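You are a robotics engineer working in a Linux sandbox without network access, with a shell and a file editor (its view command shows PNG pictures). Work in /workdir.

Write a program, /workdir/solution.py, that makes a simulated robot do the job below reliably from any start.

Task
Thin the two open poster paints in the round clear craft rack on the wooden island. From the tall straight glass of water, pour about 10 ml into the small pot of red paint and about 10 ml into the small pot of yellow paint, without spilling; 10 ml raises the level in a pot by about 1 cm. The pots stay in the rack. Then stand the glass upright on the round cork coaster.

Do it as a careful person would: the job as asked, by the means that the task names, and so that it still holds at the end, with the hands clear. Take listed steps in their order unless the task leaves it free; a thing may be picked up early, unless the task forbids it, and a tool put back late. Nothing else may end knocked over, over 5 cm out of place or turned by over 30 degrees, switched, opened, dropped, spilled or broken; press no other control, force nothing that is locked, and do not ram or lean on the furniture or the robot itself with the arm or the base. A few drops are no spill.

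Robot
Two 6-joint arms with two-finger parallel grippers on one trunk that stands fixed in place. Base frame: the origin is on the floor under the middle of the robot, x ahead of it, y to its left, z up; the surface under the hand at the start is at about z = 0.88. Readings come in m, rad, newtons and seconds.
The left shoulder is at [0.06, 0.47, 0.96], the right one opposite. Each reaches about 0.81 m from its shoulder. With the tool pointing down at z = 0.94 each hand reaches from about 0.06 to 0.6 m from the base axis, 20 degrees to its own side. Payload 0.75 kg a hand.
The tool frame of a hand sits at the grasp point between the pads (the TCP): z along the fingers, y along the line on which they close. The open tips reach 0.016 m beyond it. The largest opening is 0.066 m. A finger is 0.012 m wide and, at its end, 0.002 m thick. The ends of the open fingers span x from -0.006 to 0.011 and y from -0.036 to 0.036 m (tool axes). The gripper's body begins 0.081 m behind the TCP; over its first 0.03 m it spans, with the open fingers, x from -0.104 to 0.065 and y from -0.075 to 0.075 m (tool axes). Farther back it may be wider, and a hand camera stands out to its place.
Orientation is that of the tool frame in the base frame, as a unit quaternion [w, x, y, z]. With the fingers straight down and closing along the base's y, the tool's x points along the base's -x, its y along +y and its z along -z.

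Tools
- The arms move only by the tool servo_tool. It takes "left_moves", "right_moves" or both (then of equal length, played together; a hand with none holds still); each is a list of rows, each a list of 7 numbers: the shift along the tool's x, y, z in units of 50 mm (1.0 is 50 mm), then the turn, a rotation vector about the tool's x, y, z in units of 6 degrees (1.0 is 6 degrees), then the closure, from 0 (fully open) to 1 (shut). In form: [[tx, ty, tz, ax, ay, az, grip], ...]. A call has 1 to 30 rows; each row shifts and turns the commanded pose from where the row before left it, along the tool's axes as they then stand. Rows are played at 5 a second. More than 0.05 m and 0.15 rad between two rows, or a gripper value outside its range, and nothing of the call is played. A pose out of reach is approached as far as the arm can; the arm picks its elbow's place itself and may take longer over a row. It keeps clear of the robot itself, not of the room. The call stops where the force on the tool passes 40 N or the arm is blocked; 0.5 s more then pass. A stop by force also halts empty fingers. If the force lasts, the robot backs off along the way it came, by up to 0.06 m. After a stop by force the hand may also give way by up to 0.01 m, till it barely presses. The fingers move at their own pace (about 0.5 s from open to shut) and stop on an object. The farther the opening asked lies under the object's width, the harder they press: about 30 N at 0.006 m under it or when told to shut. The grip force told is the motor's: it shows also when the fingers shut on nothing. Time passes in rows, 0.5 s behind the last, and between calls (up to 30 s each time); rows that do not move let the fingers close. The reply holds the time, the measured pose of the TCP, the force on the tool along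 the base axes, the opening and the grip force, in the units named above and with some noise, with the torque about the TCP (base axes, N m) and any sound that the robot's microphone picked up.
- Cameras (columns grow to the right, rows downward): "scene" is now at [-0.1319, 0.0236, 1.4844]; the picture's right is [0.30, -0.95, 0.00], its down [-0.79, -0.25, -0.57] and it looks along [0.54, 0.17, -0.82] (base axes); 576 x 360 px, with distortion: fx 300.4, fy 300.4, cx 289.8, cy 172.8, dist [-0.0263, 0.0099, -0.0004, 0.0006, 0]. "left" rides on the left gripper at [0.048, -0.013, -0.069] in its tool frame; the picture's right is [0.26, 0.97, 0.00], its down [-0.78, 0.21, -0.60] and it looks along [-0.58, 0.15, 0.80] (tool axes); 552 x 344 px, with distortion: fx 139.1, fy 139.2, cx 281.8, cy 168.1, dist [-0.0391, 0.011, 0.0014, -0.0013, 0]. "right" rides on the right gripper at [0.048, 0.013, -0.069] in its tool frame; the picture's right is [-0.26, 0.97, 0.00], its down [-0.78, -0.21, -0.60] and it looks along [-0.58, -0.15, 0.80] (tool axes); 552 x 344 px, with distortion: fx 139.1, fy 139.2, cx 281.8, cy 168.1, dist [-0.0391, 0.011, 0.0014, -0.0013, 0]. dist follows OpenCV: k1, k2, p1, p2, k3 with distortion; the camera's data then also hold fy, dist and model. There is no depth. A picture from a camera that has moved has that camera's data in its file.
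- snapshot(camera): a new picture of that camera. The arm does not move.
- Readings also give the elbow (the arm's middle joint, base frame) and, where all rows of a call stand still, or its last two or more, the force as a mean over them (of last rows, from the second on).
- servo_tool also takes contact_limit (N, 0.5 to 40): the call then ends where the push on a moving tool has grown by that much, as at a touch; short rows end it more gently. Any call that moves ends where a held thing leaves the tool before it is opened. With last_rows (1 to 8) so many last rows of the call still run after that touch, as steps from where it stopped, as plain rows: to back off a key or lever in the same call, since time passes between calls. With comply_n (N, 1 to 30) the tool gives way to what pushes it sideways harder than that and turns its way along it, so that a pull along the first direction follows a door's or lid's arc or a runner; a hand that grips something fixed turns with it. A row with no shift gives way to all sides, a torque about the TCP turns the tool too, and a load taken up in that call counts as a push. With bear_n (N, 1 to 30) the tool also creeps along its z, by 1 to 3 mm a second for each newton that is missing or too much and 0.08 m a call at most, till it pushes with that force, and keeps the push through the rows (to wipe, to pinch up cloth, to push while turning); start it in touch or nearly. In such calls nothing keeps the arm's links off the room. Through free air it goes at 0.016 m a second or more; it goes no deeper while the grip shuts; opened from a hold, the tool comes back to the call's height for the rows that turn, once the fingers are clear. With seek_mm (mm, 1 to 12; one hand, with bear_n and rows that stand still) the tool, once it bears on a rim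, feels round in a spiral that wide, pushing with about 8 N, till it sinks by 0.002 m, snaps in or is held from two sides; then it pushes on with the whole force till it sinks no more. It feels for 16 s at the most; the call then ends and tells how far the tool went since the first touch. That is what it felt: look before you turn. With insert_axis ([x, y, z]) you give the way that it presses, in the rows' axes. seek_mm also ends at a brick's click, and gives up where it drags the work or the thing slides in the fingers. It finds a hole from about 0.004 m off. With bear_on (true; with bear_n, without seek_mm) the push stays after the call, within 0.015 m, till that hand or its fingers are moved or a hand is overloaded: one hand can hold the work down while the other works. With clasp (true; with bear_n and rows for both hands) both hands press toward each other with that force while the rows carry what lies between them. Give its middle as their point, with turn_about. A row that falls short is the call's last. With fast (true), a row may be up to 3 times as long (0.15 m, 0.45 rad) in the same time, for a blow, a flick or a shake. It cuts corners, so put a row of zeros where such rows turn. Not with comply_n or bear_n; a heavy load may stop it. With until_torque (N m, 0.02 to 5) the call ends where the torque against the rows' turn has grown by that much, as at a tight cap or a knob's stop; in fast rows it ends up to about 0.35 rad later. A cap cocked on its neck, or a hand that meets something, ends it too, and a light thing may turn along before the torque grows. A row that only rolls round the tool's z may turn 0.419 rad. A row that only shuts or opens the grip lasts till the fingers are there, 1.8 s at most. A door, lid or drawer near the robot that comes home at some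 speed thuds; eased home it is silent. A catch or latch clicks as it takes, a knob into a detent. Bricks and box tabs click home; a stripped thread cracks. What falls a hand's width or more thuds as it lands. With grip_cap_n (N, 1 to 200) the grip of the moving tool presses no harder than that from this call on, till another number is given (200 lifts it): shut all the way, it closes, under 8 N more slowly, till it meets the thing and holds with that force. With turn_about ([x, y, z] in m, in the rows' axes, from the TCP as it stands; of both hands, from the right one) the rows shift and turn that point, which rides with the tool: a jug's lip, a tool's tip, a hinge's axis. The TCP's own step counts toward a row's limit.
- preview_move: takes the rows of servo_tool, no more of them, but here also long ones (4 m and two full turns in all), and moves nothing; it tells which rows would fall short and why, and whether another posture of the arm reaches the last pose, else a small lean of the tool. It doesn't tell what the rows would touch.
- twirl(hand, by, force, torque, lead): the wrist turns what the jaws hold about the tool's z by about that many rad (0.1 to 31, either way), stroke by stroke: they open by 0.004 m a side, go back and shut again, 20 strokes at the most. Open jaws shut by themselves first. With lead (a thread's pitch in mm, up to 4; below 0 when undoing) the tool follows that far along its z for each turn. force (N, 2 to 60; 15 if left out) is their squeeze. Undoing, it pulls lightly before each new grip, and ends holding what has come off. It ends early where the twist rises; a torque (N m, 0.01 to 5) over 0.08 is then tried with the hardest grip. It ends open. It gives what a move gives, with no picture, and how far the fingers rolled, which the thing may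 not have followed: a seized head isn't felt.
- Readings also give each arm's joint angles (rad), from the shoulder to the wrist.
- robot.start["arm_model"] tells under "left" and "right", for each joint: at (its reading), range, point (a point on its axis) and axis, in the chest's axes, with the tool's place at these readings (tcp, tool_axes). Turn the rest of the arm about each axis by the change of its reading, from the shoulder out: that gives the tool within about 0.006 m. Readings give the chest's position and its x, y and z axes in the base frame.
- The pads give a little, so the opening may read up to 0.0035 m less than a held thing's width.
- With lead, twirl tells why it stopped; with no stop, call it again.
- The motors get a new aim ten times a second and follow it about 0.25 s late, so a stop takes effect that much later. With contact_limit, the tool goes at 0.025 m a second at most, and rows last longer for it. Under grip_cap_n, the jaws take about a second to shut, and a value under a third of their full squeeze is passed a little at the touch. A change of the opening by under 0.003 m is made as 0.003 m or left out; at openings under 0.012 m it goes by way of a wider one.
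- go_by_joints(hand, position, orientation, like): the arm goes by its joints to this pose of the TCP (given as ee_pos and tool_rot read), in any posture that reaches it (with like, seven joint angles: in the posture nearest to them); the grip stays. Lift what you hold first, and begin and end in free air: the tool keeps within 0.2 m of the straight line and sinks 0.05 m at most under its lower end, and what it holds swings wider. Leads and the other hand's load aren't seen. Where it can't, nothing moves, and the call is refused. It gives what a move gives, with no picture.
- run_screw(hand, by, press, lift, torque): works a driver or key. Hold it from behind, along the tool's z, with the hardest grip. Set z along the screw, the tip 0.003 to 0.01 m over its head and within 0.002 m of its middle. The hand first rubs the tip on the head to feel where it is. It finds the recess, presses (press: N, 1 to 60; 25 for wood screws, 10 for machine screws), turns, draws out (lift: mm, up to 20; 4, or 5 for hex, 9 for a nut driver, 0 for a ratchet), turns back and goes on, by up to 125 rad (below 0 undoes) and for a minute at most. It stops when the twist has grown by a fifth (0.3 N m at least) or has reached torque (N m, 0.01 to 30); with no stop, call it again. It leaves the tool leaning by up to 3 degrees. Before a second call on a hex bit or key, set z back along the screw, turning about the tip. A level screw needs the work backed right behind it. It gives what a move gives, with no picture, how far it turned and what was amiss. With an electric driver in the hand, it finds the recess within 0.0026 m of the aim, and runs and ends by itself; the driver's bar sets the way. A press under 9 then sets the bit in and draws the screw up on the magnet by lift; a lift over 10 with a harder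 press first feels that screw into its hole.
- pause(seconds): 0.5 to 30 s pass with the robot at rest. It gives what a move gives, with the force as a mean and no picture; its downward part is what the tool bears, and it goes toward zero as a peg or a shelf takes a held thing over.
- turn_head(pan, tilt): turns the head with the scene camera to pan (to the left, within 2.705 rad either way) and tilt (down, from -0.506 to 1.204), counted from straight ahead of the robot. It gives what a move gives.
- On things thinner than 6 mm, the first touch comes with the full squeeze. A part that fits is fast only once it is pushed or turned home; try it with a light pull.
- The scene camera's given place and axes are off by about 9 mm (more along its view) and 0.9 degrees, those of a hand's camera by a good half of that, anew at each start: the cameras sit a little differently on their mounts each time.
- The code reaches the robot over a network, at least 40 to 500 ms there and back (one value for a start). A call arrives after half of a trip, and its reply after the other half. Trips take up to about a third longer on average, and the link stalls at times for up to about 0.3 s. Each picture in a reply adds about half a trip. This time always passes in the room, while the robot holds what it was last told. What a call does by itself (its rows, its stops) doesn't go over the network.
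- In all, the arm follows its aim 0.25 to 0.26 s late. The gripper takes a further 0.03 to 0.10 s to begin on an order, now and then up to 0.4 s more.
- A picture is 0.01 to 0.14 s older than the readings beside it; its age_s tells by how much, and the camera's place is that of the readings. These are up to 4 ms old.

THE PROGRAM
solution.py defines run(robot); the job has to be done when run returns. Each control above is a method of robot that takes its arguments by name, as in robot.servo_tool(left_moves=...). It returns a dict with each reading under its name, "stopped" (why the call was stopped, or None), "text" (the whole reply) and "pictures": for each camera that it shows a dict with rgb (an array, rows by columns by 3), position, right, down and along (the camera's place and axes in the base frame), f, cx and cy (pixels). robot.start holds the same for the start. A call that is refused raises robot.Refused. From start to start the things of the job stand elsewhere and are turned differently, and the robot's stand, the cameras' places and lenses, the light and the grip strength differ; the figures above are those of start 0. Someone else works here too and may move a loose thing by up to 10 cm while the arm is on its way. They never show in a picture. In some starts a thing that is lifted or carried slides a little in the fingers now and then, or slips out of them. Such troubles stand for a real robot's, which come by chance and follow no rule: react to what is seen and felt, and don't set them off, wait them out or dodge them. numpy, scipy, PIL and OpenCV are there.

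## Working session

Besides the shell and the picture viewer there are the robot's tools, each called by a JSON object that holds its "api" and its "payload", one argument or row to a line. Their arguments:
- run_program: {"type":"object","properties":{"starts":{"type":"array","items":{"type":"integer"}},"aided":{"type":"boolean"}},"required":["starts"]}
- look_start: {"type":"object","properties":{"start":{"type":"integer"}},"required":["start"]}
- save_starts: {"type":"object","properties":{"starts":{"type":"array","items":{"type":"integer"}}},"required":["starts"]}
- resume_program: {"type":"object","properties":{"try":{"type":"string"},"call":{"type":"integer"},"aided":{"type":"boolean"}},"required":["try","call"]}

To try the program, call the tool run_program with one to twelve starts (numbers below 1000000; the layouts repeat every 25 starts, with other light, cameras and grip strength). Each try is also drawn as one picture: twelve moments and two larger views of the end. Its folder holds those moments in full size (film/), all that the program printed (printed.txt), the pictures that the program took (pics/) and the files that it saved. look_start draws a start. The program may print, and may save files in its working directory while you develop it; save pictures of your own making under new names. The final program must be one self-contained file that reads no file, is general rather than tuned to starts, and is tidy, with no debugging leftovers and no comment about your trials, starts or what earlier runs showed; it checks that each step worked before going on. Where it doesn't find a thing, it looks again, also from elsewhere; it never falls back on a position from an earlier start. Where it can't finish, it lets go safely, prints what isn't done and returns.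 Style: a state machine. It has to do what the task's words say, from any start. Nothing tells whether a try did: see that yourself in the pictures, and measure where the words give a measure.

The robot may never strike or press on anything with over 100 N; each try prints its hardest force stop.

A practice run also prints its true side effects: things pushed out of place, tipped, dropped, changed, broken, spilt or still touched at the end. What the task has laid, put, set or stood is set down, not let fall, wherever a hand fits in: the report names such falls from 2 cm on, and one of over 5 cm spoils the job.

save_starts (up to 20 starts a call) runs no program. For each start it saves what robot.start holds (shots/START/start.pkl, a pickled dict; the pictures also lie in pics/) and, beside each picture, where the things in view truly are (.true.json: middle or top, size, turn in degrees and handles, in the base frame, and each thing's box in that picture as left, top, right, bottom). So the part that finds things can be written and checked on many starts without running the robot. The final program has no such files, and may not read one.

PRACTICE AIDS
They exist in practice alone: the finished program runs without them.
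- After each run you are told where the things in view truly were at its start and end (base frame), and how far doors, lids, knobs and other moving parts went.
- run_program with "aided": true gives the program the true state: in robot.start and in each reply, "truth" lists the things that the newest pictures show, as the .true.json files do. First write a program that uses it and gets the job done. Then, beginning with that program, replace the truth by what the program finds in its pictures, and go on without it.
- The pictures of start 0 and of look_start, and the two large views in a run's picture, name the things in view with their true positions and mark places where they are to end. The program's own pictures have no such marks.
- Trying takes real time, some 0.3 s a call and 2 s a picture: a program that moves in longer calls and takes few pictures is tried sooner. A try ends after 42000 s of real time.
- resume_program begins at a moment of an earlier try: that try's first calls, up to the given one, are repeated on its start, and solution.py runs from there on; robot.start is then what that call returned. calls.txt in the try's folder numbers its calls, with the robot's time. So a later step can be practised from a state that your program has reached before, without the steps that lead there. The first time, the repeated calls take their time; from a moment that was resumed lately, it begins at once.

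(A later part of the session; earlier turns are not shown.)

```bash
        hold = self.hold if arm is self.arm else None
        route = plan_route(self.world, arm.hand, hold, arm.q, goal)
        note("route", arm.hand, arm.q, route)
        if route is None:
            raise Trouble(f"the {arm.hand} arm has no clear way")
        arm.travel(route, 1.0 if hold is None else 0.7)

    def park(self, arm):
        if arm.place[2] < TABLE + 0.24:
            arm.glide(at_height(arm.place, TABLE + 0.25), arm.axes, 0.7)
        if np.abs(arm.q - PARKED).max() > 0.15:
            if self.world is None:
                arm.travel([PARKED])
            else:
                self.go(arm, PARKED)

    def rise(self):
        """Takes the held glass straight up and clear of the rack, rolling it back from a pouring tilt."""
        arm = self.arm
        axes = arm.axes
        if self.way is not None and angle_between(axes @ self.hold.axis, UP) > READY_TILT + DEG:
            axes = tilted(self.hold, axes, self.way.spin, READY_TILT)
            arm.glide(arm.place + 0.005 * UP, axes, 1.0)
        top = TABLE + 0.21 + self.world.offset[2]
        if arm.place[2] < top - 0.02:
            arm.glide(arm.place + 0.035 * UP, axes)
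            back = across(axes @ self.hold.axis, UP) * HOVER_BACK
            if self.way is not None and angle_between(axes @ self.hold.axis, UP) > HOVER_TILT:
                axes = tilted(self.hold, axes, self.way.spin, HOVER_TILT)
            arm.glide(at_height(arm.place - back, top), axes, 0.5)

    def upright_pose(self, foot, azimuth):
        """Tool pose for the glass upright on a spot, by the vertical that was measured when it was taken."""
        axes = turn_onto(UP, self.up) @ standing_pose(self.hold, foot, azimuth)[1]
        return foot + GLASS_HEIGHT * self.up - axes @ self.hold.rim, axes

    def set_down(self, foot, stance):
        """Lowers the glass until the table bears it, lets go and backs away. Returns a picture of the standing glass."""
        arm = self.arm
        self.check_hold()
        arm.settle(*self.upright_pose(foot + 0.03 * UP, stance.azimuth), tries=2)
        place, axes = self.upright_pose(foot, stance.azimuth)
        arm.glide(place + 0.018 * UP, axes, 0.15)
        stalled = 0
        while stalled < 2:
            height, (aim_place, aim_axes) = arm.place[2], forward(arm.hand, arm.aim)[:2]
            arm.play(np.array([arm.solve(aim_place - s * UP, aim_axes) for s in (0.002, 0.004, 0.006)]))
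            note("lower", (arm.place - place) * 1e3)
            stalled = stalled + 1 if height - arm.place[2] < 0.002 and arm.place[2] < place[2] + 0.02 else 0
            if arm.place[2] < place[2] - 0.03 or aim_place[2] < place[2] - 0.07:
                raise Trouble("the glass did not come to stand")
        rim, axis = arm.place + arm.axes @ self.hold.rim, arm.axes @ self.hold.axis
        arm.set_grip(0.0)
        self.hold, self.world.glass = None, at_height(rim, foot[2])
        arm.glide(stand_off(arm.place, stance.azimuth, STAND_OFF), arm.axes, 0.2)
        rim, axis = self.standing_rim(rim, axis, 0.015)
        self.world.glass = rim - GLASS_HEIGHT * axis
        return self.last_view


def run(robot):
    Job(robot).run()
E
cat > dev/pour_dry.txt <<'E'
    def pour(self):
        self.arm.look()
        note("dry", self.to_thin[0], angle_between(self.arm.axes @ self.hold.axis, self.pot_up) / DEG)
        self.to_thin.pop(0)
        self.rise()
        return self.choose
E
python - <<'E'
s=open('/workdir/dev/src/30_vision.py').read()
s=s.replace("def find_coaster(view, pivot, centre=WORK_MIDDLE, reach=WORK_REACH):","def find_coaster(view, pivot, centre=WORK_MIDDLE, reach=WORK_REACH, top=COASTER_TOP):").replace("at_height(centre, COASTER_TOP), reach, 0.006)","at_height(centre, top), reach, 0.006)")
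open('/workdir/dev/src/30_vision.py','w').write(s)
E
cat > dev/hook.py <<'E'


# ---- dev hook
import pickle, time, traceback
np.set_printoptions(precision=3, suppress=True, linewidth=220)
_LOG = []; _T0 = time.time(); _now = [0]
def note(*a):
    a = [round(float(x), 3) if isinstance(x, (float, np.floating)) else x for x in a]
    _LOG.append(("note", a))
    with open("say.txt", "a") as f: print("%6.1f %4.0f #%d" % (_now[0], time.time() - _T0, len(_LOG)), *a, file=f)
class _Proxy:
    def __init__(s, r): s._r = r; s.start = r.start; s.Refused = r.Refused; _LOG.append(("start", r.start))
    def __getattr__(s, n):
        def call(**k):
            rep = getattr(s._r, n)(**k); _now[0] = rep.get("t", _now[0]); _LOG.append((n, k, rep)); return rep
        return call
_look = Arm.look
def _look2(self):
    v = _look(self); _LOG.append(("view", self.hand, v.place, v.axes, self.q.copy())); return v
Arm.look = _look2
def run(robot):
    try: Job(_Proxy(robot)).run()
    except Exception:
        note(traceback.format_exc()); print(traceback.format_exc()[-400:])
    pickle.dump([e if e[0] != "note" else ("note", [x if not isinstance(x, tuple) else tuple(x) for x in e[1]]) for e in _LOG], open("log.pkl", "wb"))
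E
cat > dev/build.py <<'E'
import sys,glob,re
mode=sys.argv[1]
s=''.join(open(f).read() for f in sorted(glob.glob('/workdir/dev/src/*.py')))
s=s.replace('POUR_STATE\n',open('/workdir/dev/pour_dry.txt' if mode=='dry' else '/workdir/dev/pour_wet.txt').read())
if mode=='final': s=re.sub(r'^ *note\(.*\n','',s,flags=re.M)
else: s+=open('/workdir/dev/hook.py').read()
for f in sys.argv[2:]: s+=open(f).read()
open('/workdir/solution.py','w').write(s); compile(s,'solution.py','exec'); print(s.count('\n'),'lines')
E
sed -i 's/\[1-8\]\*.py/[1-5]*.py/' dev/ld.py; echo 'def note(*a): pass' >> dev/ld.py; python dev/build.py dry
```

```text
1268 lines
```

```bash
cd /workdir; wc -l dev/src/*.py dev/*.txt dev/hook.py solution.py; cat dev/build.py; cat dev/src/10_base.py dev/src/20_kin.py
```

```text
   103 dev/src/10_base.py
    53 dev/src/20_kin.py
   189 dev/src/30_vision.py
   154 dev/src/32_close.py
   205 dev/src/40_plan.py
   110 dev/src/50_arm.py
   424 dev/src/60_job.py
     6 dev/pour_dry.txt
    25 dev/hook.py
  1268 solution.py
  2537 total
import sys,glob,re
mode=sys.argv[1]
s=''.join(open(f).read() for f in sorted(glob.glob('/workdir/dev/src/*.py')))
s=s.replace('POUR_STATE\n',open('/workdir/dev/pour_dry.txt' if mode=='dry' else '/workdir/dev/pour_wet.txt').read())
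if mode=='final': s=re.sub(r'^ *note\(.*\n','',s,flags=re.M)
else: s+=open('/workdir/dev/hook.py').read()
for f in sys.argv[2:]: s+=open(f).read()
open('/workdir/solution.py','w').write(s); compile(s,'solution.py','exec'); print(s.count('\n'),'lines')
"""Thins the red and the yellow poster paint from the glass of water, then stands the glass on its coaster.

The glass is held just under its rim with the hand's camera above it. That camera then sees
the rim, the pot's mouth and the level in the pot in one picture, and the pour is steered by it.
Lengths are in metres and angles in radians unless a name or a comment says otherwise.
"""
from collections import namedtuple

import cv2
import numpy as np
from scipy.ndimage import map_coordinates
from scipy.optimize import least_squares
from scipy.spatial.transform import Rotation

DEG = np.pi / 180
UP = np.array([0.0, 0.0, 1.0])

# Sizes of the things of the job.
TABLE = 0.88
GLASS_RADIUS, GLASS_HEIGHT, RIM_RADIUS = 0.031, 0.15, 0.030
COASTER_RADIUS, COASTER_TOP = 0.05, TABLE + 0.006
POT_RADIUS, POT_SHOULDER, POT_NECK, POT_MOUTH, POT_BORE = 0.0205, 0.0043, 0.0138, 0.0153, 0.018
POT_TOP = TABLE + 0.064
LID_TOP, LOOSE_LID_TOP, TALL_THINGS_TOP = TABLE + 0.077, TABLE + 0.014, TABLE + 0.32
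TRUNK_FRONT, TRUNK_TOP = 0.15, TABLE + 0.015

# The rack, in its own axes with the origin on its pivot: a low front with the pots, a tall back.
RACK_RADIUS, RACK_FRONT_TOP, RACK_DIVIDER = 0.139, TABLE + 0.05, -0.038
RACK_WALL_TOP, RACK_CONTENTS_TOP = TABLE + 0.125, TABLE + 0.2
RACK_YELLOW = np.array([-0.077, -0.080, 0.0])
RACK_LIDS = np.array([[-0.101, -0.037, 0.0], [-0.108, 0.010, 0.0], [-0.060, -0.020, 0.0]])


class Trouble(Exception):
    """A step did not work."""


# ---------------------------------------------------------------- geometry

def norm(v):
    return np.linalg.norm(v, axis=-1)


def unit(v):
    v = np.asarray(v, float)
    return v / np.maximum(norm(v), 1e-12)[..., None]


def across(v, axis):
    """The part of v at right angles to a unit axis."""
    return v - (v * axis).sum(-1, keepdims=True) * axis


def angle_between(a, b):
    return np.arccos(np.clip((a * b).sum(-1), -1, 1))


def turn(vector):
    return Rotation.from_rotvec(vector).as_matrix()


def turn_vector(matrix):
    return Rotation.from_matrix(matrix).as_rotvec()


def turn_onto(a, b):
    """The smallest turn that takes unit vector a to unit vector b."""
    return turn(unit(np.cross(a, b)) * angle_between(a, b))


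def about(axis, angle):
    """Turns about a coordinate axis (0, 1 or 2), for any array of angles."""
    angle = np.asarray(angle, float)
    i, j = (axis + 1) % 3, (axis + 2) % 3
    m = np.zeros(angle.shape + (3, 3))
    m[..., axis, axis] = 1
    m[..., i, i] = m[..., j, j] = np.cos(angle)
    m[..., j, i] = np.sin(angle)
    m[..., i, j] = -np.sin(angle)
    return m


def heading(angle):
    return about(2, angle)[..., 0]


def at_height(point, z):
    return np.array([point[0], point[1], z])


def grid(*axes):
    """All combinations of the values on the axes, one a row."""
    return np.stack(np.meshgrid(*axes, indexing="ij"), -1).reshape(-1, len(axes))


def circle(centre, axis, radius, count):
    """Points on a circle, and the tangents there."""
    e1 = unit(np.cross(axis, [0.1, 1.0, 0.2]))
    e2 = np.cross(axis, e1)
    t = np.linspace(0, 2 * np.pi, count, endpoint=False)[:, None]
    return centre + radius * (np.cos(t) * e1 + np.sin(t) * e2), np.cos(t) * e2 - np.sin(t) * e1


# ---------------------------------------------------------------- kinematics

SIDE = {"right": 1.0, "left": -1.0}
JOINT_LOW = np.array([-3.05, -1.81, 0.035, -3.05, -1.83, -3.05])
JOINT_HIGH = np.array([3.05, 1.22, 3.10, 3.05, 2.19, 3.05])
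UPPER_ARM, ELBOW_BEND, FOREARM, HAND = 0.3058, 0.1958, 0.3, 0.1997
PARKED = np.array([0.0, -0.2, 1.15, 0.0, 1.9, 0.0])


def shoulder(hand):
    return np.array([0.06, -0.47 * SIDE[hand], 0.96])


def forward(hand, q):
    """Place and axes of the tool, and places of the wrist and the elbow, for joint angles q."""
    side = SIDE[hand]
    q1, q2, q3, q4, q5, q6 = np.moveaxis(np.asarray(q, float), -1, 0)
    base = about(2, side * q1)
    elbow = shoulder(hand) + UPPER_ARM * (base @ about(1, q2 + ELBOW_BEND))[..., 2]
    forearm = base @ about(1, q2 + q3)
    wrist = elbow + FOREARM * forearm[..., 2]
    axes = forearm @ about(2, side * q4) @ about(1, q5) @ about(2, side * q6)
    return wrist + HAND * axes[..., 2], axes, wrist, elbow


def inverse(hand, place, axes, flip):
    """Joint angles for a tool pose with the wrist bent to the side `flip`, and the reach left over."""
    side = SIDE[hand]
    v = place - HAND * axes[..., 2] - shoulder(hand)
    reach = norm(v)
    bend = np.arccos(np.clip((reach ** 2 - UPPER_ARM ** 2 - FOREARM ** 2) / (2 * UPPER_ARM * FOREARM), -1, 1))
    swing = np.arctan2(v[..., 1], v[..., 0])
    lead = np.arctan2(FOREARM * np.sin(bend), UPPER_ARM + FOREARM * np.cos(bend))
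    q2 = np.arctan2(norm(v[..., :2]), v[..., 2]) - lead - ELBOW_BEND
    q3 = bend + ELBOW_BEND
    m = np.swapaxes(about(2, swing) @ about(1, q2 + q3), -1, -2) @ axes
    q4 = np.arctan2(flip * m[..., 1, 2], flip * m[..., 0, 2])
    q5 = flip * np.arccos(np.clip(m[..., 2, 2], -1, 1))
    q6 = np.arctan2(flip * m[..., 2, 1], -flip * m[..., 2, 0])
    return np.stack([side * swing, q2, q3, side * q4, q5, side * q6], -1), UPPER_ARM + FOREARM - reach


def handy(q, spare):
    """Whether a posture leaves room for corrections: off the joint stops, the wrist bent, the elbow not straight."""
    inside = ((q > JOINT_LOW + 0.15) & (q < JOINT_HIGH - 0.15)).all(-1)
    return inside & (np.abs(q[..., 4]) > 0.28) & (spare > 0.018)


def side_grip_axes(azimuth, pitch):
    """Tool axes with the fingers towards an azimuth, pitched down, and the camera above them."""
    return about(2, azimuth) @ about(1, np.pi / 2 + pitch) @ about(2, np.pi)
```

```bash
cd /workdir; cat dev/src/30_vision.py dev/src/32_close.py
```

```text
# ---------------------------------------------------------------- cameras

def sample(image, uv):
    """Values of a picture at fractional pixel places."""
    if image.ndim == 3:
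        return np.stack([sample(image[..., c], uv) for c in range(image.shape[2])], -1)
    return map_coordinates(image, [uv[..., 1], uv[..., 0]], order=1, mode="nearest")


def smooth(image, sigma):
    return cv2.GaussianBlur(image.astype(np.float32), (0, 0), sigma)


def peaks(profiles, offsets):
    """Place and height of the highest point of each profile, finer than the samples."""
    i = np.clip(profiles.argmax(1), 1, len(offsets) - 2)
    a, b, c = (profiles[np.arange(len(profiles)), i + k] for k in (-1, 0, 1))
    fraction = np.clip(0.5 * (a - c) / np.minimum(a - 2 * b + c, -1e-9), -1, 1)
    return offsets[i] + (offsets[1] - offsets[0]) * fraction, b


class View:
    """A picture with its camera. The rows of `axes` are the picture's right, down and along."""

    def __init__(self, picture, place=None, axes=None, hidden=None):
        self.picture, self.rgb, self.hidden = picture, picture["rgb"], hidden
        self.place = np.array(picture["position"], float) if place is None else place
        self.axes = np.array([picture[k] for k in ("right", "down", "along")], float) if axes is None else axes

    def moved(self, shift, rotation):
        return View(self.picture, self.place + shift, self.axes @ turn(rotation).T)

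    def project(self, points):
        p = self.picture
        d = (points - self.place) @ self.axes.T
        x, y = (np.clip(d[..., i] / np.maximum(d[..., 2], 1e-3), -2.5, 2.5) for i in (0, 1))
        k1, k2, p1, p2 = p["dist"][:4]
        r2 = x * x + y * y
        k = 1 + k1 * r2 + k2 * r2 * r2
        return np.stack([p["cx"] + p["f"] * (x * k + 2 * p1 * x * y + p2 * (r2 + 2 * x * x)),
                         p["cy"] + p["fy"] * (y * k + p1 * (r2 + 2 * y * y) + 2 * p2 * x * y)], -1)

    def shows(self, points, border=2):
        uv = self.project(points)
        inside = ((uv > border) & (uv < np.array(self.rgb.shape[1::-1]) - 1 - border)).all(-1)
        return inside if self.hidden is None else inside & (sample(self.hidden, uv) < 0.5)

    def read(self, image, points):
        return sample(image, self.project(points))

    def normals(self, points, tangents):
        """Pixel places of points on a curve, and the curve's normals in the picture."""
        uv = self.project(points)
        t = unit(self.project(points + 1e-4 * tangents) - uv)
        return uv, np.stack([t[..., 1], -t[..., 0]], -1)


def best_spot(score, centre, reach, step):
    """The spot on a level plane round `centre` that scores highest, searched coarsely and then finely."""
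    for half, spacing in ((reach, step), (step, step / 4)):
        dx, dy = (np.arange(-r, r + spacing / 2, spacing) for r in np.broadcast_to(half, 2))
        spots = centre + grid(dx, dy, [0.0])
        scores = np.concatenate([score(part) for part in np.array_split(spots, len(spots) // 2000 + 1)])
        centre = spots[scores.argmax()]
    return centre, scores.max()


def ring(radius, count=24):
    return circle(np.zeros(3), UP, radius, count)[0]


# ---------------------------------------------------------------- finding things on the table

WORK_MIDDLE, WORK_REACH = np.array([0.48, -0.05, TABLE]), (0.32, 0.48)


def paintness(rgb, colour):
    """How much each pixel has the colour of a paint, from 0 to 1."""
    r, g, b = np.moveaxis(rgb.astype(np.float32), -1, 0)
    excess = r - g - np.maximum(g - b, 0) if colour == "red" else g - b - 1.5 * np.abs(0.86 * r - g)
    return np.clip(excess / (r + 15), 0, 1)


def paleness(view, centre=WORK_MIDDLE, reach=0.3):
    """How much paler than the table's wood each pixel is: about 0 for wood, 0.5 for cork, 1 for grey."""
    r, g, b = np.moveaxis(smooth(view.rgb, 0.7) + 6, -1, 0)
    blueness = np.log(b / r)
    spots = centre + grid(*[np.linspace(-reach, reach, 40)] * 2, [0.0])
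    values = view.read(blueness, spots[view.shows(spots)])
    wood = np.median(values[values < np.percentile(values, 10) + 0.35])
    return (blueness - wood) / max(-wood, 0.5)


def find_pot(view, colour, centre, reach):
    paint = smooth(paintness(view.rgb, colour), 0.6)
    inside, outside = np.vstack([ring(0.016, 12), ring(0.008, 4)]), ring(0.027)
    outside = outside[outside @ unit(across(centre - view.place, UP)) > -0.01]
    spot, score = best_spot(lambda s: view.read(paint, s[:, None] + inside).mean(1)
                            - view.read(paint, s[:, None] + outside).mean(1),
                            at_height(centre, POT_TOP - 0.004), reach, 0.006)
    return at_height(spot, POT_TOP), score


def find_rack_yaw(view, yellow):
    """The rack's turn, from the white lids of the closed pots beside the yellow one, and how clearly they show."""
    rgb = smooth(view.rgb, 0.6)
    white = rgb.min(2) / np.percentile(rgb.min(2), 99)
    trials = grid(np.arange(-40, 40.1, 1) * DEG, *[np.arange(-0.003, 0.0031, 0.0015)] * 2)
    lids = (RACK_LIDS - RACK_YELLOW) @ np.swapaxes(about(2, trials[:, 0]), 1, 2) + at_height(yellow, LID_TOP)
    lids[..., :2] += trials[:, None, 1:]
    contrast = view.read(white, lids[:, :, None] + ring(0.0165)) - view.read(white, lids[:, :, None] + ring(0.0225))
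    scores = contrast.mean((1, 2))
    return trials[scores.argmax(), 0], scores.max()


def find_rack(view):
    """The mouths of the two open pots and the rack's turn, or None."""
    red, red_score = find_pot(view, "red", WORK_MIDDLE, WORK_REACH)
    yellow, yellow_score = find_pot(view, "yellow", red, 0.18)
    if min(red_score, yellow_score) < 0.2 or not 0.1 < norm(red - yellow) < 0.18:
        return None
    yaw, lid_score = find_rack_yaw(view, yellow)
    note("rack", red_score, yellow_score, lid_score, yaw)
    return ({"red": red, "yellow": yellow}, yaw) if lid_score > 0.1 else None


def find_glass(view, pivot, centre=WORK_MIDDLE, reach=WORK_REACH):
    """The foot of the standing glass, known by the grey water low down and the dark line of its rim, and a score."""
    pale = np.clip(paleness(view, centre) / 0.5, 0, 1)
    light = np.log(smooth(view.rgb.mean(2), 0.6) + 20)
    rim, tangents = circle(GLASS_HEIGHT * UP, UP, RIM_RADIUS, 20)
    arc = heading(np.linspace(-1.2, 1.2, 5))

    def zone(feet, radius, low, high):
        """Paleness on the near arc, the two sides and the far arc of a piece of upright cylinder."""
        away = unit(across(feet - view.place, UP))
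        frames = np.stack([away, np.cross(UP, away), np.broadcast_to(UP, away.shape)], 1)
        side = np.outer(np.linspace(0.008, 0.04, 5), UP)
        outline = np.vstack([low * UP - radius * arc, side + [0, radius, 0], side - [0, radius, 0],
                             high * UP + radius * arc])
        return view.read(pale, feet[:, None] + outline @ frames).reshape(len(feet), 4, -1).mean(2)

    def rim_line(feet):
        uv, n = view.normals(feet[:, None] + rim, tangents)
        flanks = np.minimum(sample(light, uv + 2 * n), sample(light, uv - 2 * n))
        return np.tanh((flanks - sample(light, uv)) / 0.06).mean(1)

    def score(feet):
        inside, outside = zone(feet, 0.022, 0.008, 0.038), zone(feet, 0.038, 0.0, 0.06)
        scores = 0.5 * (inside.mean(1) + inside.min(1)) - outside.mean(1)
        scores *= view.shows(feet + 0.03 * UP) & (norm((feet - pivot)[:, :2]) > RACK_RADIUS + 0.02)
        likely = scores > 0.25
        lines = [rim_line(feet[likely] + shift) for shift in grid(*[(-0.002, 0.002)] * 2, (-0.006, 0, 0.006))]
        scores[likely] += 0.3 * np.max(lines, 0)
        return scores

    return best_spot(score, centre, reach, 0.005)


def water_shows(view, rim, axis):
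    """Whether there is grey water where a glass with this rim would have it."""
    points = circle(rim - (GLASS_HEIGHT - 0.03) * axis, axis, 0.015, 12)[0]
    return np.median(view.read(paleness(view, at_height(rim, TABLE)), points)) > 0.25


def find_coaster(view, pivot, centre=WORK_MIDDLE, reach=WORK_REACH, top=COASTER_TOP):
    """The middle of the coaster's top, a disc of cork with wood round it, and the share of its edge that shows."""
    pale = smooth(paleness(view, centre), 0.7)
    cork = np.clip(pale / 0.25, 0, 1) * np.clip((0.85 - pale) / 0.2, 0, 1)
    wood = np.clip(1 - pale / 0.25, 0, 1)

    def score(spots):
        middle, edge, beyond = (spots[:, None] + ring(r, 32) for r in (0.03, 0.046, 0.055))
        fits = view.read(cork, edge) * view.read(wood, beyond) * (1 - view.read(wood, middle))
        share = ((fits - view.read(wood, edge)) * (view.shows(beyond) & view.shows(edge))).mean(1)
        return share * (norm((spots - pivot)[:, :2]) > RACK_RADIUS + 0.02)

    return best_spot(score, at_height(centre, top), reach, 0.006)


def bare_spots(view):
    """Places where the table is bare wood all round a standing glass."""
    wood = paleness(view) < 0.2
    spots = grid(np.arange(0.2, 0.66, 0.02), np.arange(-0.36, 0.3, 0.02), [TABLE])
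    around = np.vstack([ring(0.02, 6), ring(0.04, 12), ring(0.06), [[-0.085, 0, 0]]])
    points = spots[:, None] + around
    return spots[((view.read(wood.astype(np.float32), points) > 0.5) & view.shows(points)).all(1)]


# ---------------------------------------------------------------- measuring with a hand's camera

def camera_place(hand):
    """About where a hand's camera sits in the tool's frame."""
    return np.array([0.048, 0.013 * SIDE[hand], -0.069])


def finger_edges():
    """Points on those edges of the open fingers that the camera sees, and their tangents, in the tool's frame."""
    root, tip, tip_top, tip_out, back = np.array([[-22.65, 38.8, -45], [-0.95, 33, 16.75], [8.65, 33, 16.75],
                                                  [8.65, 35.85, 16.75], [16.3, 50.75, -20]]) * 1e-3
    points, tangents = [], []
    for side in (1, -1):
        for a, b, shares in ((root, tip, np.linspace(0, 0.96, 24)), (tip, tip_top, np.linspace(0.3, 0.7, 6)),
                             (tip_out, back, np.linspace(0.1, 1, 12))):
            points.append((a + shares[:, None] * (b - a)) * [1, side, 1])
            tangents.append(np.tile(side * unit(b - a) * [1, side, 1], (len(shares), 1)))
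    return np.vstack(points), np.vstack(tangents)


def fit_mount(view):
    """Corrects a view that is given in the tool's frame until the open fingers lie where the picture shows them."""
    bright = smooth(view.rgb.max(2), 0.7)
    light = np.log(bright + 20)
    points, tangents = finger_edges()
    shifts = grid(*[np.arange(-0.0144, 0.0145, 0.0012)] * 3)
    uv, n = view.normals(points[::2] - shifts[:, None], tangents[::2])
    contrast = np.clip(sample(light, uv + 2.5 * n) - sample(light, uv - 2.5 * n), -0.6, 0.6).mean(1)
    error = np.r_[shifts[contrast.argmax()] * 1e3, 0, 0, 0]

    def corrected(e):
        return view.moved(e[:3] * 1e-3, e[3:] * 1e-2)

    for width in (5, 3, 2):
        uv, n = corrected(error).normals(points, tangents)
        seen, strength = edges_along(bright, uv, n, width)
        error = least_squares(lambda e: np.r_[((corrected(e).project(points) - seen) * n).sum(1) * (strength > 12) / 0.3,
                                              e[:3] / 5, e[3:] / 0.6], error, loss="soft_l1").x
    return corrected(error)


def finger_mask(view):
    """The pixels that the fingers cover, for a view given in the tool's frame."""
    mask = np.zeros(view.rgb.shape[:2], np.uint8)
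    outline = np.array([[-40, 43, -60], [-23, 35, -45], [-1, 29.5, 17], [9, 29.5, 17], [10, 36, 17], [26, 58, -45]])
    for side in (1, -1):
        uv = view.project(outline * [1e-3, side * 1e-3, 1e-3])
        corners = [[side * 2000, uv[-1, 1]], [side * 2000, 2000], [uv[0, 0], 2000]]
        cv2.fillPoly(mask, [np.vstack([uv, corners]).astype(np.int32)], 1)
    return mask.astype(np.float32)


def edges_along(image, uv, normals, width):
    """Where the picture rises most steeply along each normal, within a width in pixels, and by how much."""
    offsets = np.linspace(-width, width, 21)
    places, step = uv[:, None] + offsets[:, None] * normals[:, None], 0.75 * normals[:, None]
    offset, strength = peaks(sample(image, places + step) - sample(image, places - step), offsets)
    return uv + offset[:, None] * normals, strength


def fit_rim(view, centre, axis, reach=0.0):
    """Middle and axis of the glass's rim, a dark line, and the share of it that was seen."""
    light = np.log(smooth(view.rgb.mean(2), 0.8) + 25)

    def darkness(places, normals, distance):
        step = (1.5 + 0.2 / distance)[..., None] * normals
        middle = np.mean([sample(light, places + f * step) for f in (-0.35, 0, 0.35)], 0)
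        a, b = sample(light, places + step), sample(light, places - step)
        return np.minimum(a, b) + 0.15 * np.abs(a - b) - middle

    if reach:
        points, tangents = circle(centre, axis, RIM_RADIUS, 28)
        shifts = grid(*[np.linspace(-reach, reach, 19)] * 2, np.linspace(-reach, reach, 11))
        shifts = shifts @ np.linalg.svd((centre - view.place)[None])[2][::-1]
        trials = points + shifts[:, None]
        lines = darkness(*view.normals(trials, tangents), norm(trials - view.place))
        centre = centre + shifts[np.tanh(np.maximum(lines, 0) / 0.15).mean(1).argmax()]

    def model(x):
        return circle(centre + x[:3] * 1e-3, turn(x[3:] * 1e-2) @ axis, RIM_RADIUS, 72)

    def misses(x):
        return ((view.project(model(x)[0]) - seen) * n).sum(1)

    x = np.zeros(6)
    for width in (6, 3, 2):
        points, tangents = model(x)
        uv, n = view.normals(points, tangents)
        offsets = np.linspace(-width, width, 25)
        lines = darkness(uv[:, None] + offsets[:, None] * n[:, None], n[:, None], norm(points - view.place)[:, None])
        offset, strength = peaks(lines, offsets)
        seen, weight = uv + offset[:, None] * n, np.clip((strength - 0.05) / 0.2, 0, 1)
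        x = least_squares(lambda x: np.r_[misses(x) * weight / 0.4, x[:3] / 10, x[3:] / 8], x, loss="cauchy").x
    return centre + x[:3] * 1e-3, turn(x[3:] * 1e-2) @ axis, (weight * (np.abs(misses(x)) < 1)).mean()


def pot_outline(eye, mouth, axis):
    """A pot as seen from `eye`: points on its outline and on the near edge of its mouth, with outward normals."""
    height = (eye - mouth) @ axis
    towards = across(eye - mouth, axis)
    distance = norm(towards)

    def radial(angles):
        return np.outer(np.cos(angles), towards / distance) + np.outer(np.sin(angles), np.cross(axis, towards) / distance)

    angles = np.linspace(0.9, 2 * np.pi - 0.9, 36)
    bulge, slope = POT_RADIUS - POT_NECK, np.full(len(angles), 0.5)
    for _ in range(6):
        radius, drop = POT_NECK + bulge * np.cos(slope), POT_SHOULDER * (1 - np.sin(slope))
        slope = np.arctan2(POT_SHOULDER * np.maximum(radius - distance * np.cos(angles), 0), bulge * (height + drop))
    shoulder_points = radius[:, None] * radial(angles) - np.outer(drop, axis)
    shoulder_normals = unit(POT_SHOULDER * np.cos(slope)[:, None] * radial(angles) + np.outer(bulge * np.sin(slope), axis))
    sides = radial(np.repeat([1, -1], 5) * np.arccos(min(POT_RADIUS / distance, 1)))
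    side_points = POT_RADIUS * sides - np.outer(np.tile(np.linspace(POT_SHOULDER, 0.03, 5), 2), axis)
    edge = radial(np.linspace(1.4, 2 * np.pi - 1.4, 20))
    points = mouth + np.vstack([shoulder_points, side_points, POT_MOUTH * edge])
    tangents = np.vstack([np.cross(np.vstack([shoulder_normals, sides]), points[:46] - eye), np.cross(edge, axis)])
    return points, unit(tangents), np.r_[slope > 0.02, np.ones(30)]


def fit_pot(view, colour, mouth, up, reach=0.0):
    """Middle of a pot's mouth, the pot's axis, and the share of its outline that was seen."""
    paint = smooth(paintness(view.rgb, colour), 0.6)
    light = np.log(smooth(view.rgb[..., 0], 0.6) + 15)
    outer = slice(0, 46)

    def outline(middle, axis):
        points, tangents, weight = pot_outline(view.place, middle, axis)
        uv, n = view.normals(points, tangents)
        return points, uv, n * np.sign(((uv - view.project(middle)) * n).sum(1, keepdims=True)), weight

    for half in (reach, reach / 5) if reach else ():
        points, _, n, weight = outline(mouth, up)
        shifts = grid(*[np.linspace(-half, half, 21)] * 3)
        uv = view.project(points[outer] + shifts[:, None])
        contrast = sample(paint, uv - 2.5 * n[outer]) - sample(paint, uv + 2.5 * n[outer])
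        mouth = mouth + shifts[(contrast @ weight[outer]).argmax()]

    def pose(x):
        return mouth + x[:3] * 1e-3, unit(up + np.r_[x[3:] * 1e-2, 0])

    def misses(x):
        return ((view.project(pot_outline(view.place, *pose(x))[0]) - seen) * n).sum(1)

    x = np.zeros(5)
    for width in (4, 2.5, 2):
        points, uv, n, weight = outline(*pose(x))
        seen, strength = edges_along(light, uv, n, width)
        seen[outer], strength[outer] = edges_along(-paint, uv[outer], n[outer], width)
        weight = weight * (strength > 0.13) * view.shows(points, width)
        x = least_squares(lambda x: np.r_[misses(x) * weight / 0.4, x[3:] / 3], x, loss="soft_l1").x
    return (*pose(x), (weight * (np.abs(misses(x)) < 1)).mean())
```

```bash
cd /workdir; cat dev/src/40_plan.py dev/src/50_arm.py
```

```text
# ---------------------------------------------------------------- planning

GRIP_PITCH, GRIP_UNDER_RIM, GRIP_DEPTH = 12 * DEG, 0.036, 0.004
POUR_TILT, READY_TILT, CARRY_TILT, HOVER_TILT = 77 * DEG, 62 * DEG, 58 * DEG, 55 * DEG
LIP_BACK = 0.005
HOVER_UP, HOVER_BACK, LIFT, STAND_OFF = 0.12, 0.035, 0.1, 0.07
ROUTE_MARGIN = 0.05

Hold = namedtuple("Hold", "rim axis")
Hold.__doc__ = "The middle of the glass's rim and the glass's axis, in the tool's frame."
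Stance = namedtuple("Stance", "azimuth flip before above score")
Stance.__doc__ = "A way to take or set down the glass, with the postures at the stand-off and over the spot."
Pour = namedtuple("Pour", "azimuth spin height flip hover score")
Pour.__doc__ = "A way to pour: where the glass points, how it is spun on its axis, the lip's height over the pot."

_GRIP_AXES = side_grip_axes(0.0, GRIP_PITCH)
USUAL_HOLD = Hold(_GRIP_AXES.T @ [-GRIP_DEPTH, 0, GRIP_UNDER_RIM], _GRIP_AXES.T @ UP)


def hand_points(hand, closed_by=0.0):
    """Points on the fingers, the gripper's body, the camera and its bracket, in the tool's frame."""
    fingers = ((16, -1, 9, 36), (5, -5, 11, 39), (-5, -9, 13, 43), (-20, -14, 17, 50), (-33, -19, 25, 56),
               (-45, -23, 24, 58), (-60, -20, 18, 58))
    points = [(x, s * (y - closed_by), z) for z, x0, x1, y in fingers for x in (x0, x1) for s in (1, -1)]
    points += [(x, y, z) for x in (-17, 15) for y in (-75, 75) for z in (-72, -95)]
    points += [(x, 13 * SIDE[hand] + y, z) for x, z in ((52, -60), (63, -72)) for y in (-10, 10)]
    points += [(x, y, z) for x, z in ((-105, -108), (-99, -90), (-75, -130), (-60, -85)) for y in (-28, 0, 28)]
    return np.array(points) * 1e-3


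def glass_points(hold):
    depths = (0.0, 0.014, 0.028, 0.045, 0.065, 0.1, GLASS_HEIGHT)
    return np.vstack([circle(hold.rim - d * hold.axis, hold.axis, GLASS_RADIUS, 20)[0] for d in depths])


def post_distance(points, centre, radius, top):
    """Distance from an upright cylinder that stands on the table."""
    out, over = norm(points[..., :2] - centre[:2]) - radius, points[..., 2] - top
    return np.hypot(np.maximum(out, 0), np.maximum(over, 0)) + np.minimum(np.maximum(out, over), 0)


class World:
    """Where the things were last seen. Pots are given by their mouths, the glass by its foot.

    The head's camera and each arm have errors of their own, so `shift` moves everything
    together to where a hand's camera finds one of the things.
    """

    def __init__(self, pots, rack_yaw):
        self.pots, self.glass, self.coaster = pots, None, None
        self.rack_axes = about(2, rack_yaw)
        self.pivot = at_height(pots["yellow"] - self.rack_axes @ RACK_YELLOW, TABLE)
        self.offset = np.zeros(3)

    def shift(self, by):
        self.offset, self.pivot = self.offset + by, self.pivot + by
        self.pots = {colour: pot + by for colour, pot in self.pots.items()}
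        self.glass, self.coaster = (None if thing is None else thing + by for thing in (self.glass, self.coaster))

    def distance(self, points, without=()):
        """Distance from the nearest obstacle. What lies beyond the things of the job counts as one."""
        points = points - self.offset[2] * UP
        x, y, z = np.moveaxis(points, -1, 0)
        far = 0.1 + max(thing[0] for thing in (self.pivot, self.glass, self.coaster) if thing is not None)
        before_divider = RACK_DIVIDER - (points - self.pivot) @ self.rack_axes[:, 0]
        parts = [z - TABLE,
                 np.maximum(z - TRUNK_TOP, x - self.offset[0] - TRUNK_FRONT),
                 np.maximum(z - LOOSE_LID_TOP, self.pivot[1] + RACK_RADIUS + 0.02 - y),
                 np.maximum(z - TALL_THINGS_TOP, far - x),
                 post_distance(points, self.pivot, RACK_RADIUS, RACK_FRONT_TOP),
                 np.maximum(post_distance(points, self.pivot, RACK_RADIUS, RACK_WALL_TOP), before_divider),
                 np.maximum(post_distance(points, self.pivot, RACK_RADIUS + 0.004, RACK_CONTENTS_TOP),
                            before_divider + 0.01)]
        parts += [post_distance(points, self.pivot + self.rack_axes @ lid, POT_RADIUS, LID_TOP) for lid in RACK_LIDS]
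        parts += [post_distance(points, pot, POT_BORE, POT_TOP) for colour, pot in self.pots.items()
                  if colour not in without]
        if self.glass is not None and "glass" not in without:
            parts.append(post_distance(points, self.glass, GLASS_RADIUS, TABLE + GLASS_HEIGHT))
        return np.min(parts, 0)

    def clearance(self, hand, q, hold=None, without=()):
        """Least distance of the arm, and of the glass if it is held, from the obstacles."""
        place, axes, wrist, elbow = forward(hand, q)
        points = hand_points(hand) if hold is None else np.vstack([hand_points(hand, 3), glass_points(hold)])
        tool = self.distance(place[..., None, :] + points @ np.swapaxes(axes, -1, -2), without)
        spine = [wrist + f * (place - wrist) for f in (0.35, 0.18)]
        spine += [wrist + f * (elbow - wrist) for f in (0.0, 0.15, 0.3, 0.5, 0.75)]
        return np.minimum(tool.min(-1), self.distance(np.stack(spine, -2), without).min(-1) - 0.04)


def glass_frame(hold):
    """Axes of the held glass in the tool's frame: z along the glass, x the way the fingers point."""
    ahead = unit(across(UP, hold.axis))
    return np.column_stack([ahead, np.cross(hold.axis, ahead), hold.axis])


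def standing_pose(hold, foot, azimuth):
    """Tool pose that has the held glass upright with its foot at a given place."""
    axes = about(2, azimuth) @ glass_frame(hold).T
    return foot + GLASS_HEIGHT * UP - axes @ hold.rim, axes


def stand_off(place, azimuth, distance):
    """A place on the slightly falling line along which the fingers come to the glass."""
    return place + distance * (0.2 * UP - heading(azimuth))


def pouring_pose(hold, mouth, azimuth, spin, height, up=UP):
    """Tool pose that has the glass at the tilt for pouring, its lip over the near half of a pot's mouth."""
    swing = turn_onto(UP, up) @ about(2, azimuth)
    tipped = swing @ about(1, POUR_TILT)
    rim = mouth + np.multiply.outer(height, up) - LIP_BACK * swing[..., 0] - GLASS_RADIUS * tipped[..., 0]
    axes = tipped @ about(2, spin) @ glass_frame(hold).T
    return rim - axes @ hold.rim, axes


def tilted(hold, axes, spin, tilt, up=UP):
    """The axes of a pouring pose, rolled about the tool's z until the glass has another tilt."""
    for _ in range(4):
        axes = axes @ about(2, np.sign(spin) * (tilt - angle_between(axes @ hold.axis, up)) / 0.85)
    return axes


def plan_pours(world, hand, hold, colour):
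    """The ways in which a hand can pour into a pot, the best first."""
    spins = np.outer([1, -1], np.arange(45, 76, 5)).ravel()
    azimuth, spin, height, flip = grid(np.arange(-120, 121, 4) * DEG, spins * DEG, (0.013, 0.017, 0.021), (1, -1)).T
    mouth = world.pots[colour]
    place, axes = pouring_pose(hold, mouth, azimuth, spin, height)
    tilts = (READY_TILT, POUR_TILT - 6 * DEG, POUR_TILT + 4 * DEG, READY_TILT, HOVER_TILT)
    places = [place] * 3 + [place + 0.03 * UP, place + HOVER_UP * UP - HOVER_BACK * heading(azimuth)]
    q, spare = inverse(hand, np.stack(places), np.stack([tilted(hold, axes, spin, t) for t in tilts]), flip)
    usable = np.flatnonzero(handy(q, spare)[:4].all(0) & (spare[4] > 0.004) & (np.abs(q - q[0]) < 1).all((0, 2)))
    room = world.clearance(hand, q[:4, usable], hold, without=(colour, "glass")).min(0)
    sight = (place + axes @ camera_place(hand) - mouth)[usable]
    steepness = np.arctan2(sight[:, 2], norm(sight[:, :2]) + POT_MOUTH)
    score = (np.minimum(room, 0.014) - 0.4 * (height[usable] - 0.013)
             - 0.02 * np.maximum(steepness - 42 * DEG, 0) - 0.05 * np.maximum(0.04 - spare[0, usable], 0)
             - 0.005 * np.maximum(0.6 - np.abs(q[0, usable, 4]), 0))
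    ways = [Pour(azimuth[i], spin[i], height[i], flip[i], q[4, i], s)
            for i, s, r in zip(usable, score, room) if r > 0.002]
    return sorted(ways, key=lambda way: -way.score)


def plan_stances(world, hand, hold, foot):
    """The ways in which a hand can take the glass from a spot or set it down there, the best first."""
    azimuth, flip = grid(np.arange(-120, 121, 5) * DEG, (1, -1)).T
    place, axes = standing_pose(hold, foot, azimuth)
    places = np.stack([place, stand_off(place, azimuth, STAND_OFF), place + LIFT * UP])
    q, spare = inverse(hand, places, np.stack([axes] * 3), flip)
    usable = np.flatnonzero(handy(q, spare).all(0) & (np.abs(q - q[0]) < 1).all((0, 2)))
    room = world.clearance(hand, q[:, usable], without=("glass",)).min(0)
    score = (np.minimum(room, 0.024) - 0.02 * np.maximum(0.6 - np.abs(q[0, usable, 4]), 0)
             - 0.1 * np.maximum(0.05 - spare[0, usable], 0))
    ways = [Stance(azimuth[i], flip[i], q[1, i], q[2, i], s) for i, s, r in zip(usable, score, room) if r > 0.006]
    return sorted(ways, key=lambda way: -way.score)


def effort(a, b):
    """How long the way between two postures is. Bending the wrist over to its other side counts extra."""
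    return norm((a - b) * [1.5, 1.5, 1.0, 0.6, 0.8, 0.5]) + 1.0 * (a[..., 4] * b[..., 4] < 0)


def same_winding(a, b):
    """Whether the wrist gets from one posture to the other without turning the glass over."""
    return abs(a[3] + a[5] - b[3] - b[5]) < np.pi


def plan_route(world, hand, hold, start, goal):
    """Postures that lead from start to goal on straight lines in joint space, or None."""
    ends = np.stack([start, goal])
    end_places, end_room = forward(hand, ends)[0], world.clearance(hand, ends, hold)
    most_tilt = CARRY_TILT
    if hold is not None:
        most_tilt = max(most_tilt, angle_between(forward(hand, ends)[1] @ hold.axis, UP).max() + DEG)

    def free(a, b):
        a, b = np.broadcast_arrays(np.atleast_2d(a), np.atleast_2d(b))
        q = a[:, None] + np.linspace(0, 1, 22)[1:-1, None] * (b - a)[:, None]
        places, axes = forward(hand, q)[:2]
        ok = np.ones(len(q), bool) if hold is None else angle_between(axes @ hold.axis, UP).max(1) < most_tilt
        near_ends = (end_room - 0.008 + 0.2 * norm(places[ok][:, :, None] - end_places)).min(-1)
        ok[ok] = (world.clearance(hand, q[ok], hold) > np.minimum(near_ends, ROUTE_MARGIN)).all(1)
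        return ok

    if free(start, goal)[0]:
        return [goal]
    rng = np.random.default_rng(0)
    for spread in (0.12, 0.25, 0.5):
        vias = start + rng.uniform(-0.1, 1.1, (400, 1)) * (goal - start) + spread * rng.normal(size=(400, 6))
        vias -= [0, 0.15, 0.1, 0, 0, 0]
        vias = vias[((vias > JOINT_LOW + 0.15) & (vias < JOINT_HIGH - 0.15)).all(1)
                    & (vias[:, 2] > 0.55) & (vias[:, 2] < 2.5) & (np.abs(vias[:, 4]) > 0.25)]
        vias = vias[world.clearance(hand, vias, hold) > ROUTE_MARGIN]
        vias = vias[np.argsort(effort(start, vias) + effort(vias, goal))[:100]]
        out, home = free(start, vias), free(vias, goal)
        if (out & home).any():
            return [vias[out & home][0], goal]
        for via in vias[out][:6]:
            onward = vias[home][free(via, vias[home])]
            if len(onward):
                return [via, onward[0], goal]
    return None


# ---------------------------------------------------------------- moving an arm

class Arm:
    """One arm with its camera.

    The joints are soft and stick: each stays anywhere in a band round its aim and is dragged
    along by the band's edge. The bands' middles are learnt from the readings, and aims are set off by them.
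    """

    HALF_BAND = np.array([3.5, 13, 5, 4, 4, 5]) * 1e-3

    def __init__(self, robot, hand):
        self.robot, self.hand = robot, hand
        self.grip, self.sag = 0.0, np.zeros(6)
        self.read(robot.start)
        self.aim = self.q
        seen = View(robot.start["pictures"][hand])
        self.mount = View(seen.picture, (seen.place - self.place) @ self.axes, seen.axes @ self.axes)
        self.fingers, self.calibrated = None, False

    def read(self, reply):
        self.time = reply["t"]
        self.q = np.delete(np.array(reply[self.hand + "_joint angles"], float), 2)
        self.place, self.axes = forward(self.hand, self.q)[:2]
        self.gap = reply[self.hand + "_finger_gap"]

    def solve(self, place, axes):
        """The posture for a tool pose that is nearest to the present one."""
        postures = [inverse(self.hand, place, axes, flip)[0] for flip in (1, -1)]
        postures = [self.q + (q - self.q + np.pi) % (2 * np.pi) - np.pi for q in postures]
        return min(postures, key=lambda q: np.abs(q - self.q).sum())

    def play(self, aims):
        """Sends the aims as rows of the servo tool."""
        for first in range(0, len(aims), 30):
            part, before = aims[first:first + 30], self.q
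            places, axes = forward(self.hand, np.vstack([self.aim, part]))[:2]
            shifts = np.einsum("nji,nj->ni", axes[:-1], np.diff(places, axis=0))
            turns = turn_vector(np.swapaxes(axes[:-1], 1, 2) @ axes[1:])
            rows = np.column_stack([shifts / 0.05, turns / (6 * DEG), np.full(len(part), self.grip)])
            reply = self.robot.servo_tool(**{self.hand + "_moves": rows.tolist()})
            self.read(reply)
            self.aim = self.solve(places[-1], axes[-1])
            astray = norm(self.place - places[-1]) > 0.06 or norm(turn_vector(self.axes.T @ axes[-1])) > 0.2
            note("play", self.hand, len(part), self.q, (self.q - self.aim) * 1e3, self.gap, reply["stopped"])
            if reply["stopped"] or astray:
                self.aim = self.q
                raise Trouble(f"the {self.hand} arm was stopped ({reply['stopped'] or 'it fell behind its aim'})")
            lag, moved = self.q - self.aim, np.sign(self.q - before) * (np.abs(self.q - before) > 0.0025)
            still = np.clip(self.sag, lag - self.HALF_BAND, lag + self.HALF_BAND)
            self.sag = np.clip(np.where(moved, lag + moved * self.HALF_BAND, still), -0.06, 0.06)

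    def follow(self, path):
        """Moves along a path of postures. Joints that are to move take up their play in the first row."""
        way = path[-1] - self.q
        lag = np.where(np.abs(way) > 0.002, self.sag - np.sign(way) * self.HALF_BAND, self.q - self.aim)
        self.play(path - np.clip(lag, -0.07, 0.07))

    def eased(self, posture_at, pace):
        """Rows for a path given as a function of 0..1, starting and ending gently. pace 1 is a brisk move."""
        q = posture_at(np.linspace(0, 1, 21))
        places, axes = forward(self.hand, q)[:2]
        need = max(norm(np.diff(places, axis=0)).max() / 0.03, np.abs(np.diff(q, axis=0)).max() / 0.13,
                   norm(turn_vector(np.swapaxes(axes[:-1], 1, 2) @ axes[1:])).max() / 0.11)
        s = np.linspace(0, 1, max(3, int(np.ceil(20 * 1.5 * need / pace))) + 1)[1:]
        return posture_at(s * s * (3 - 2 * s))

    def travel(self, route, pace=1.0):
        """Goes through postures on straight lines in joint space."""
        for goal in route:
            start = self.q
            self.follow(self.eased(lambda s: start + np.outer(s, goal - start), pace))
            if np.abs(self.q - goal).max() > 0.4:
                raise Trouble(f"the {self.hand} wrist took another posture than planned")

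    def glide(self, place, axes, pace=0.3):
        """Moves the tool to a pose on a straight line."""
        start, start_axes, rotation = self.place, self.axes, turn_vector(self.axes.T @ axes)

        def posture_at(shares):
            return np.array([self.solve(start + s * (place - start), start_axes @ turn(s * rotation)) for s in shares])

        self.follow(self.eased(posture_at, pace))

    def settle(self, place, axes, tries=3, pace=0.3):
        """Glides to a pose and corrects what the joints leave over."""
        for _ in range(tries):
            if norm(self.place - place) < 0.0015 and norm(turn_vector(self.axes.T @ axes)) < 0.015:
                break
            self.glide(place, axes, pace)

    def roll(self, angle):
        """Turns the last joint alone, as quickly as the rows allow."""
        count = int(np.ceil(abs(angle) / 0.14))
        self.play(self.aim + np.outer(np.arange(1, count + 1) / count, [0, 0, 0, 0, 0, SIDE[self.hand] * angle]))

    def set_grip(self, closure):
        self.grip = closure
        self.play(np.tile(self.aim, (4, 1)))

    def look(self):
        """A new picture of the hand's camera. The first one, with open fingers, corrects the camera's mount."""
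        picture = self.robot.snapshot(camera=self.hand)["pictures"][self.hand]
        if not self.calibrated:
            self.mount, self.calibrated = fit_mount(View(picture, self.mount.place, self.mount.axes)), True
            self.fingers = finger_mask(self.mount)
            note("mount", self.hand, self.mount.place * 1e3)
        return View(picture, self.place + self.axes @ self.mount.place, self.mount.axes @ self.axes.T, self.fingers)
```

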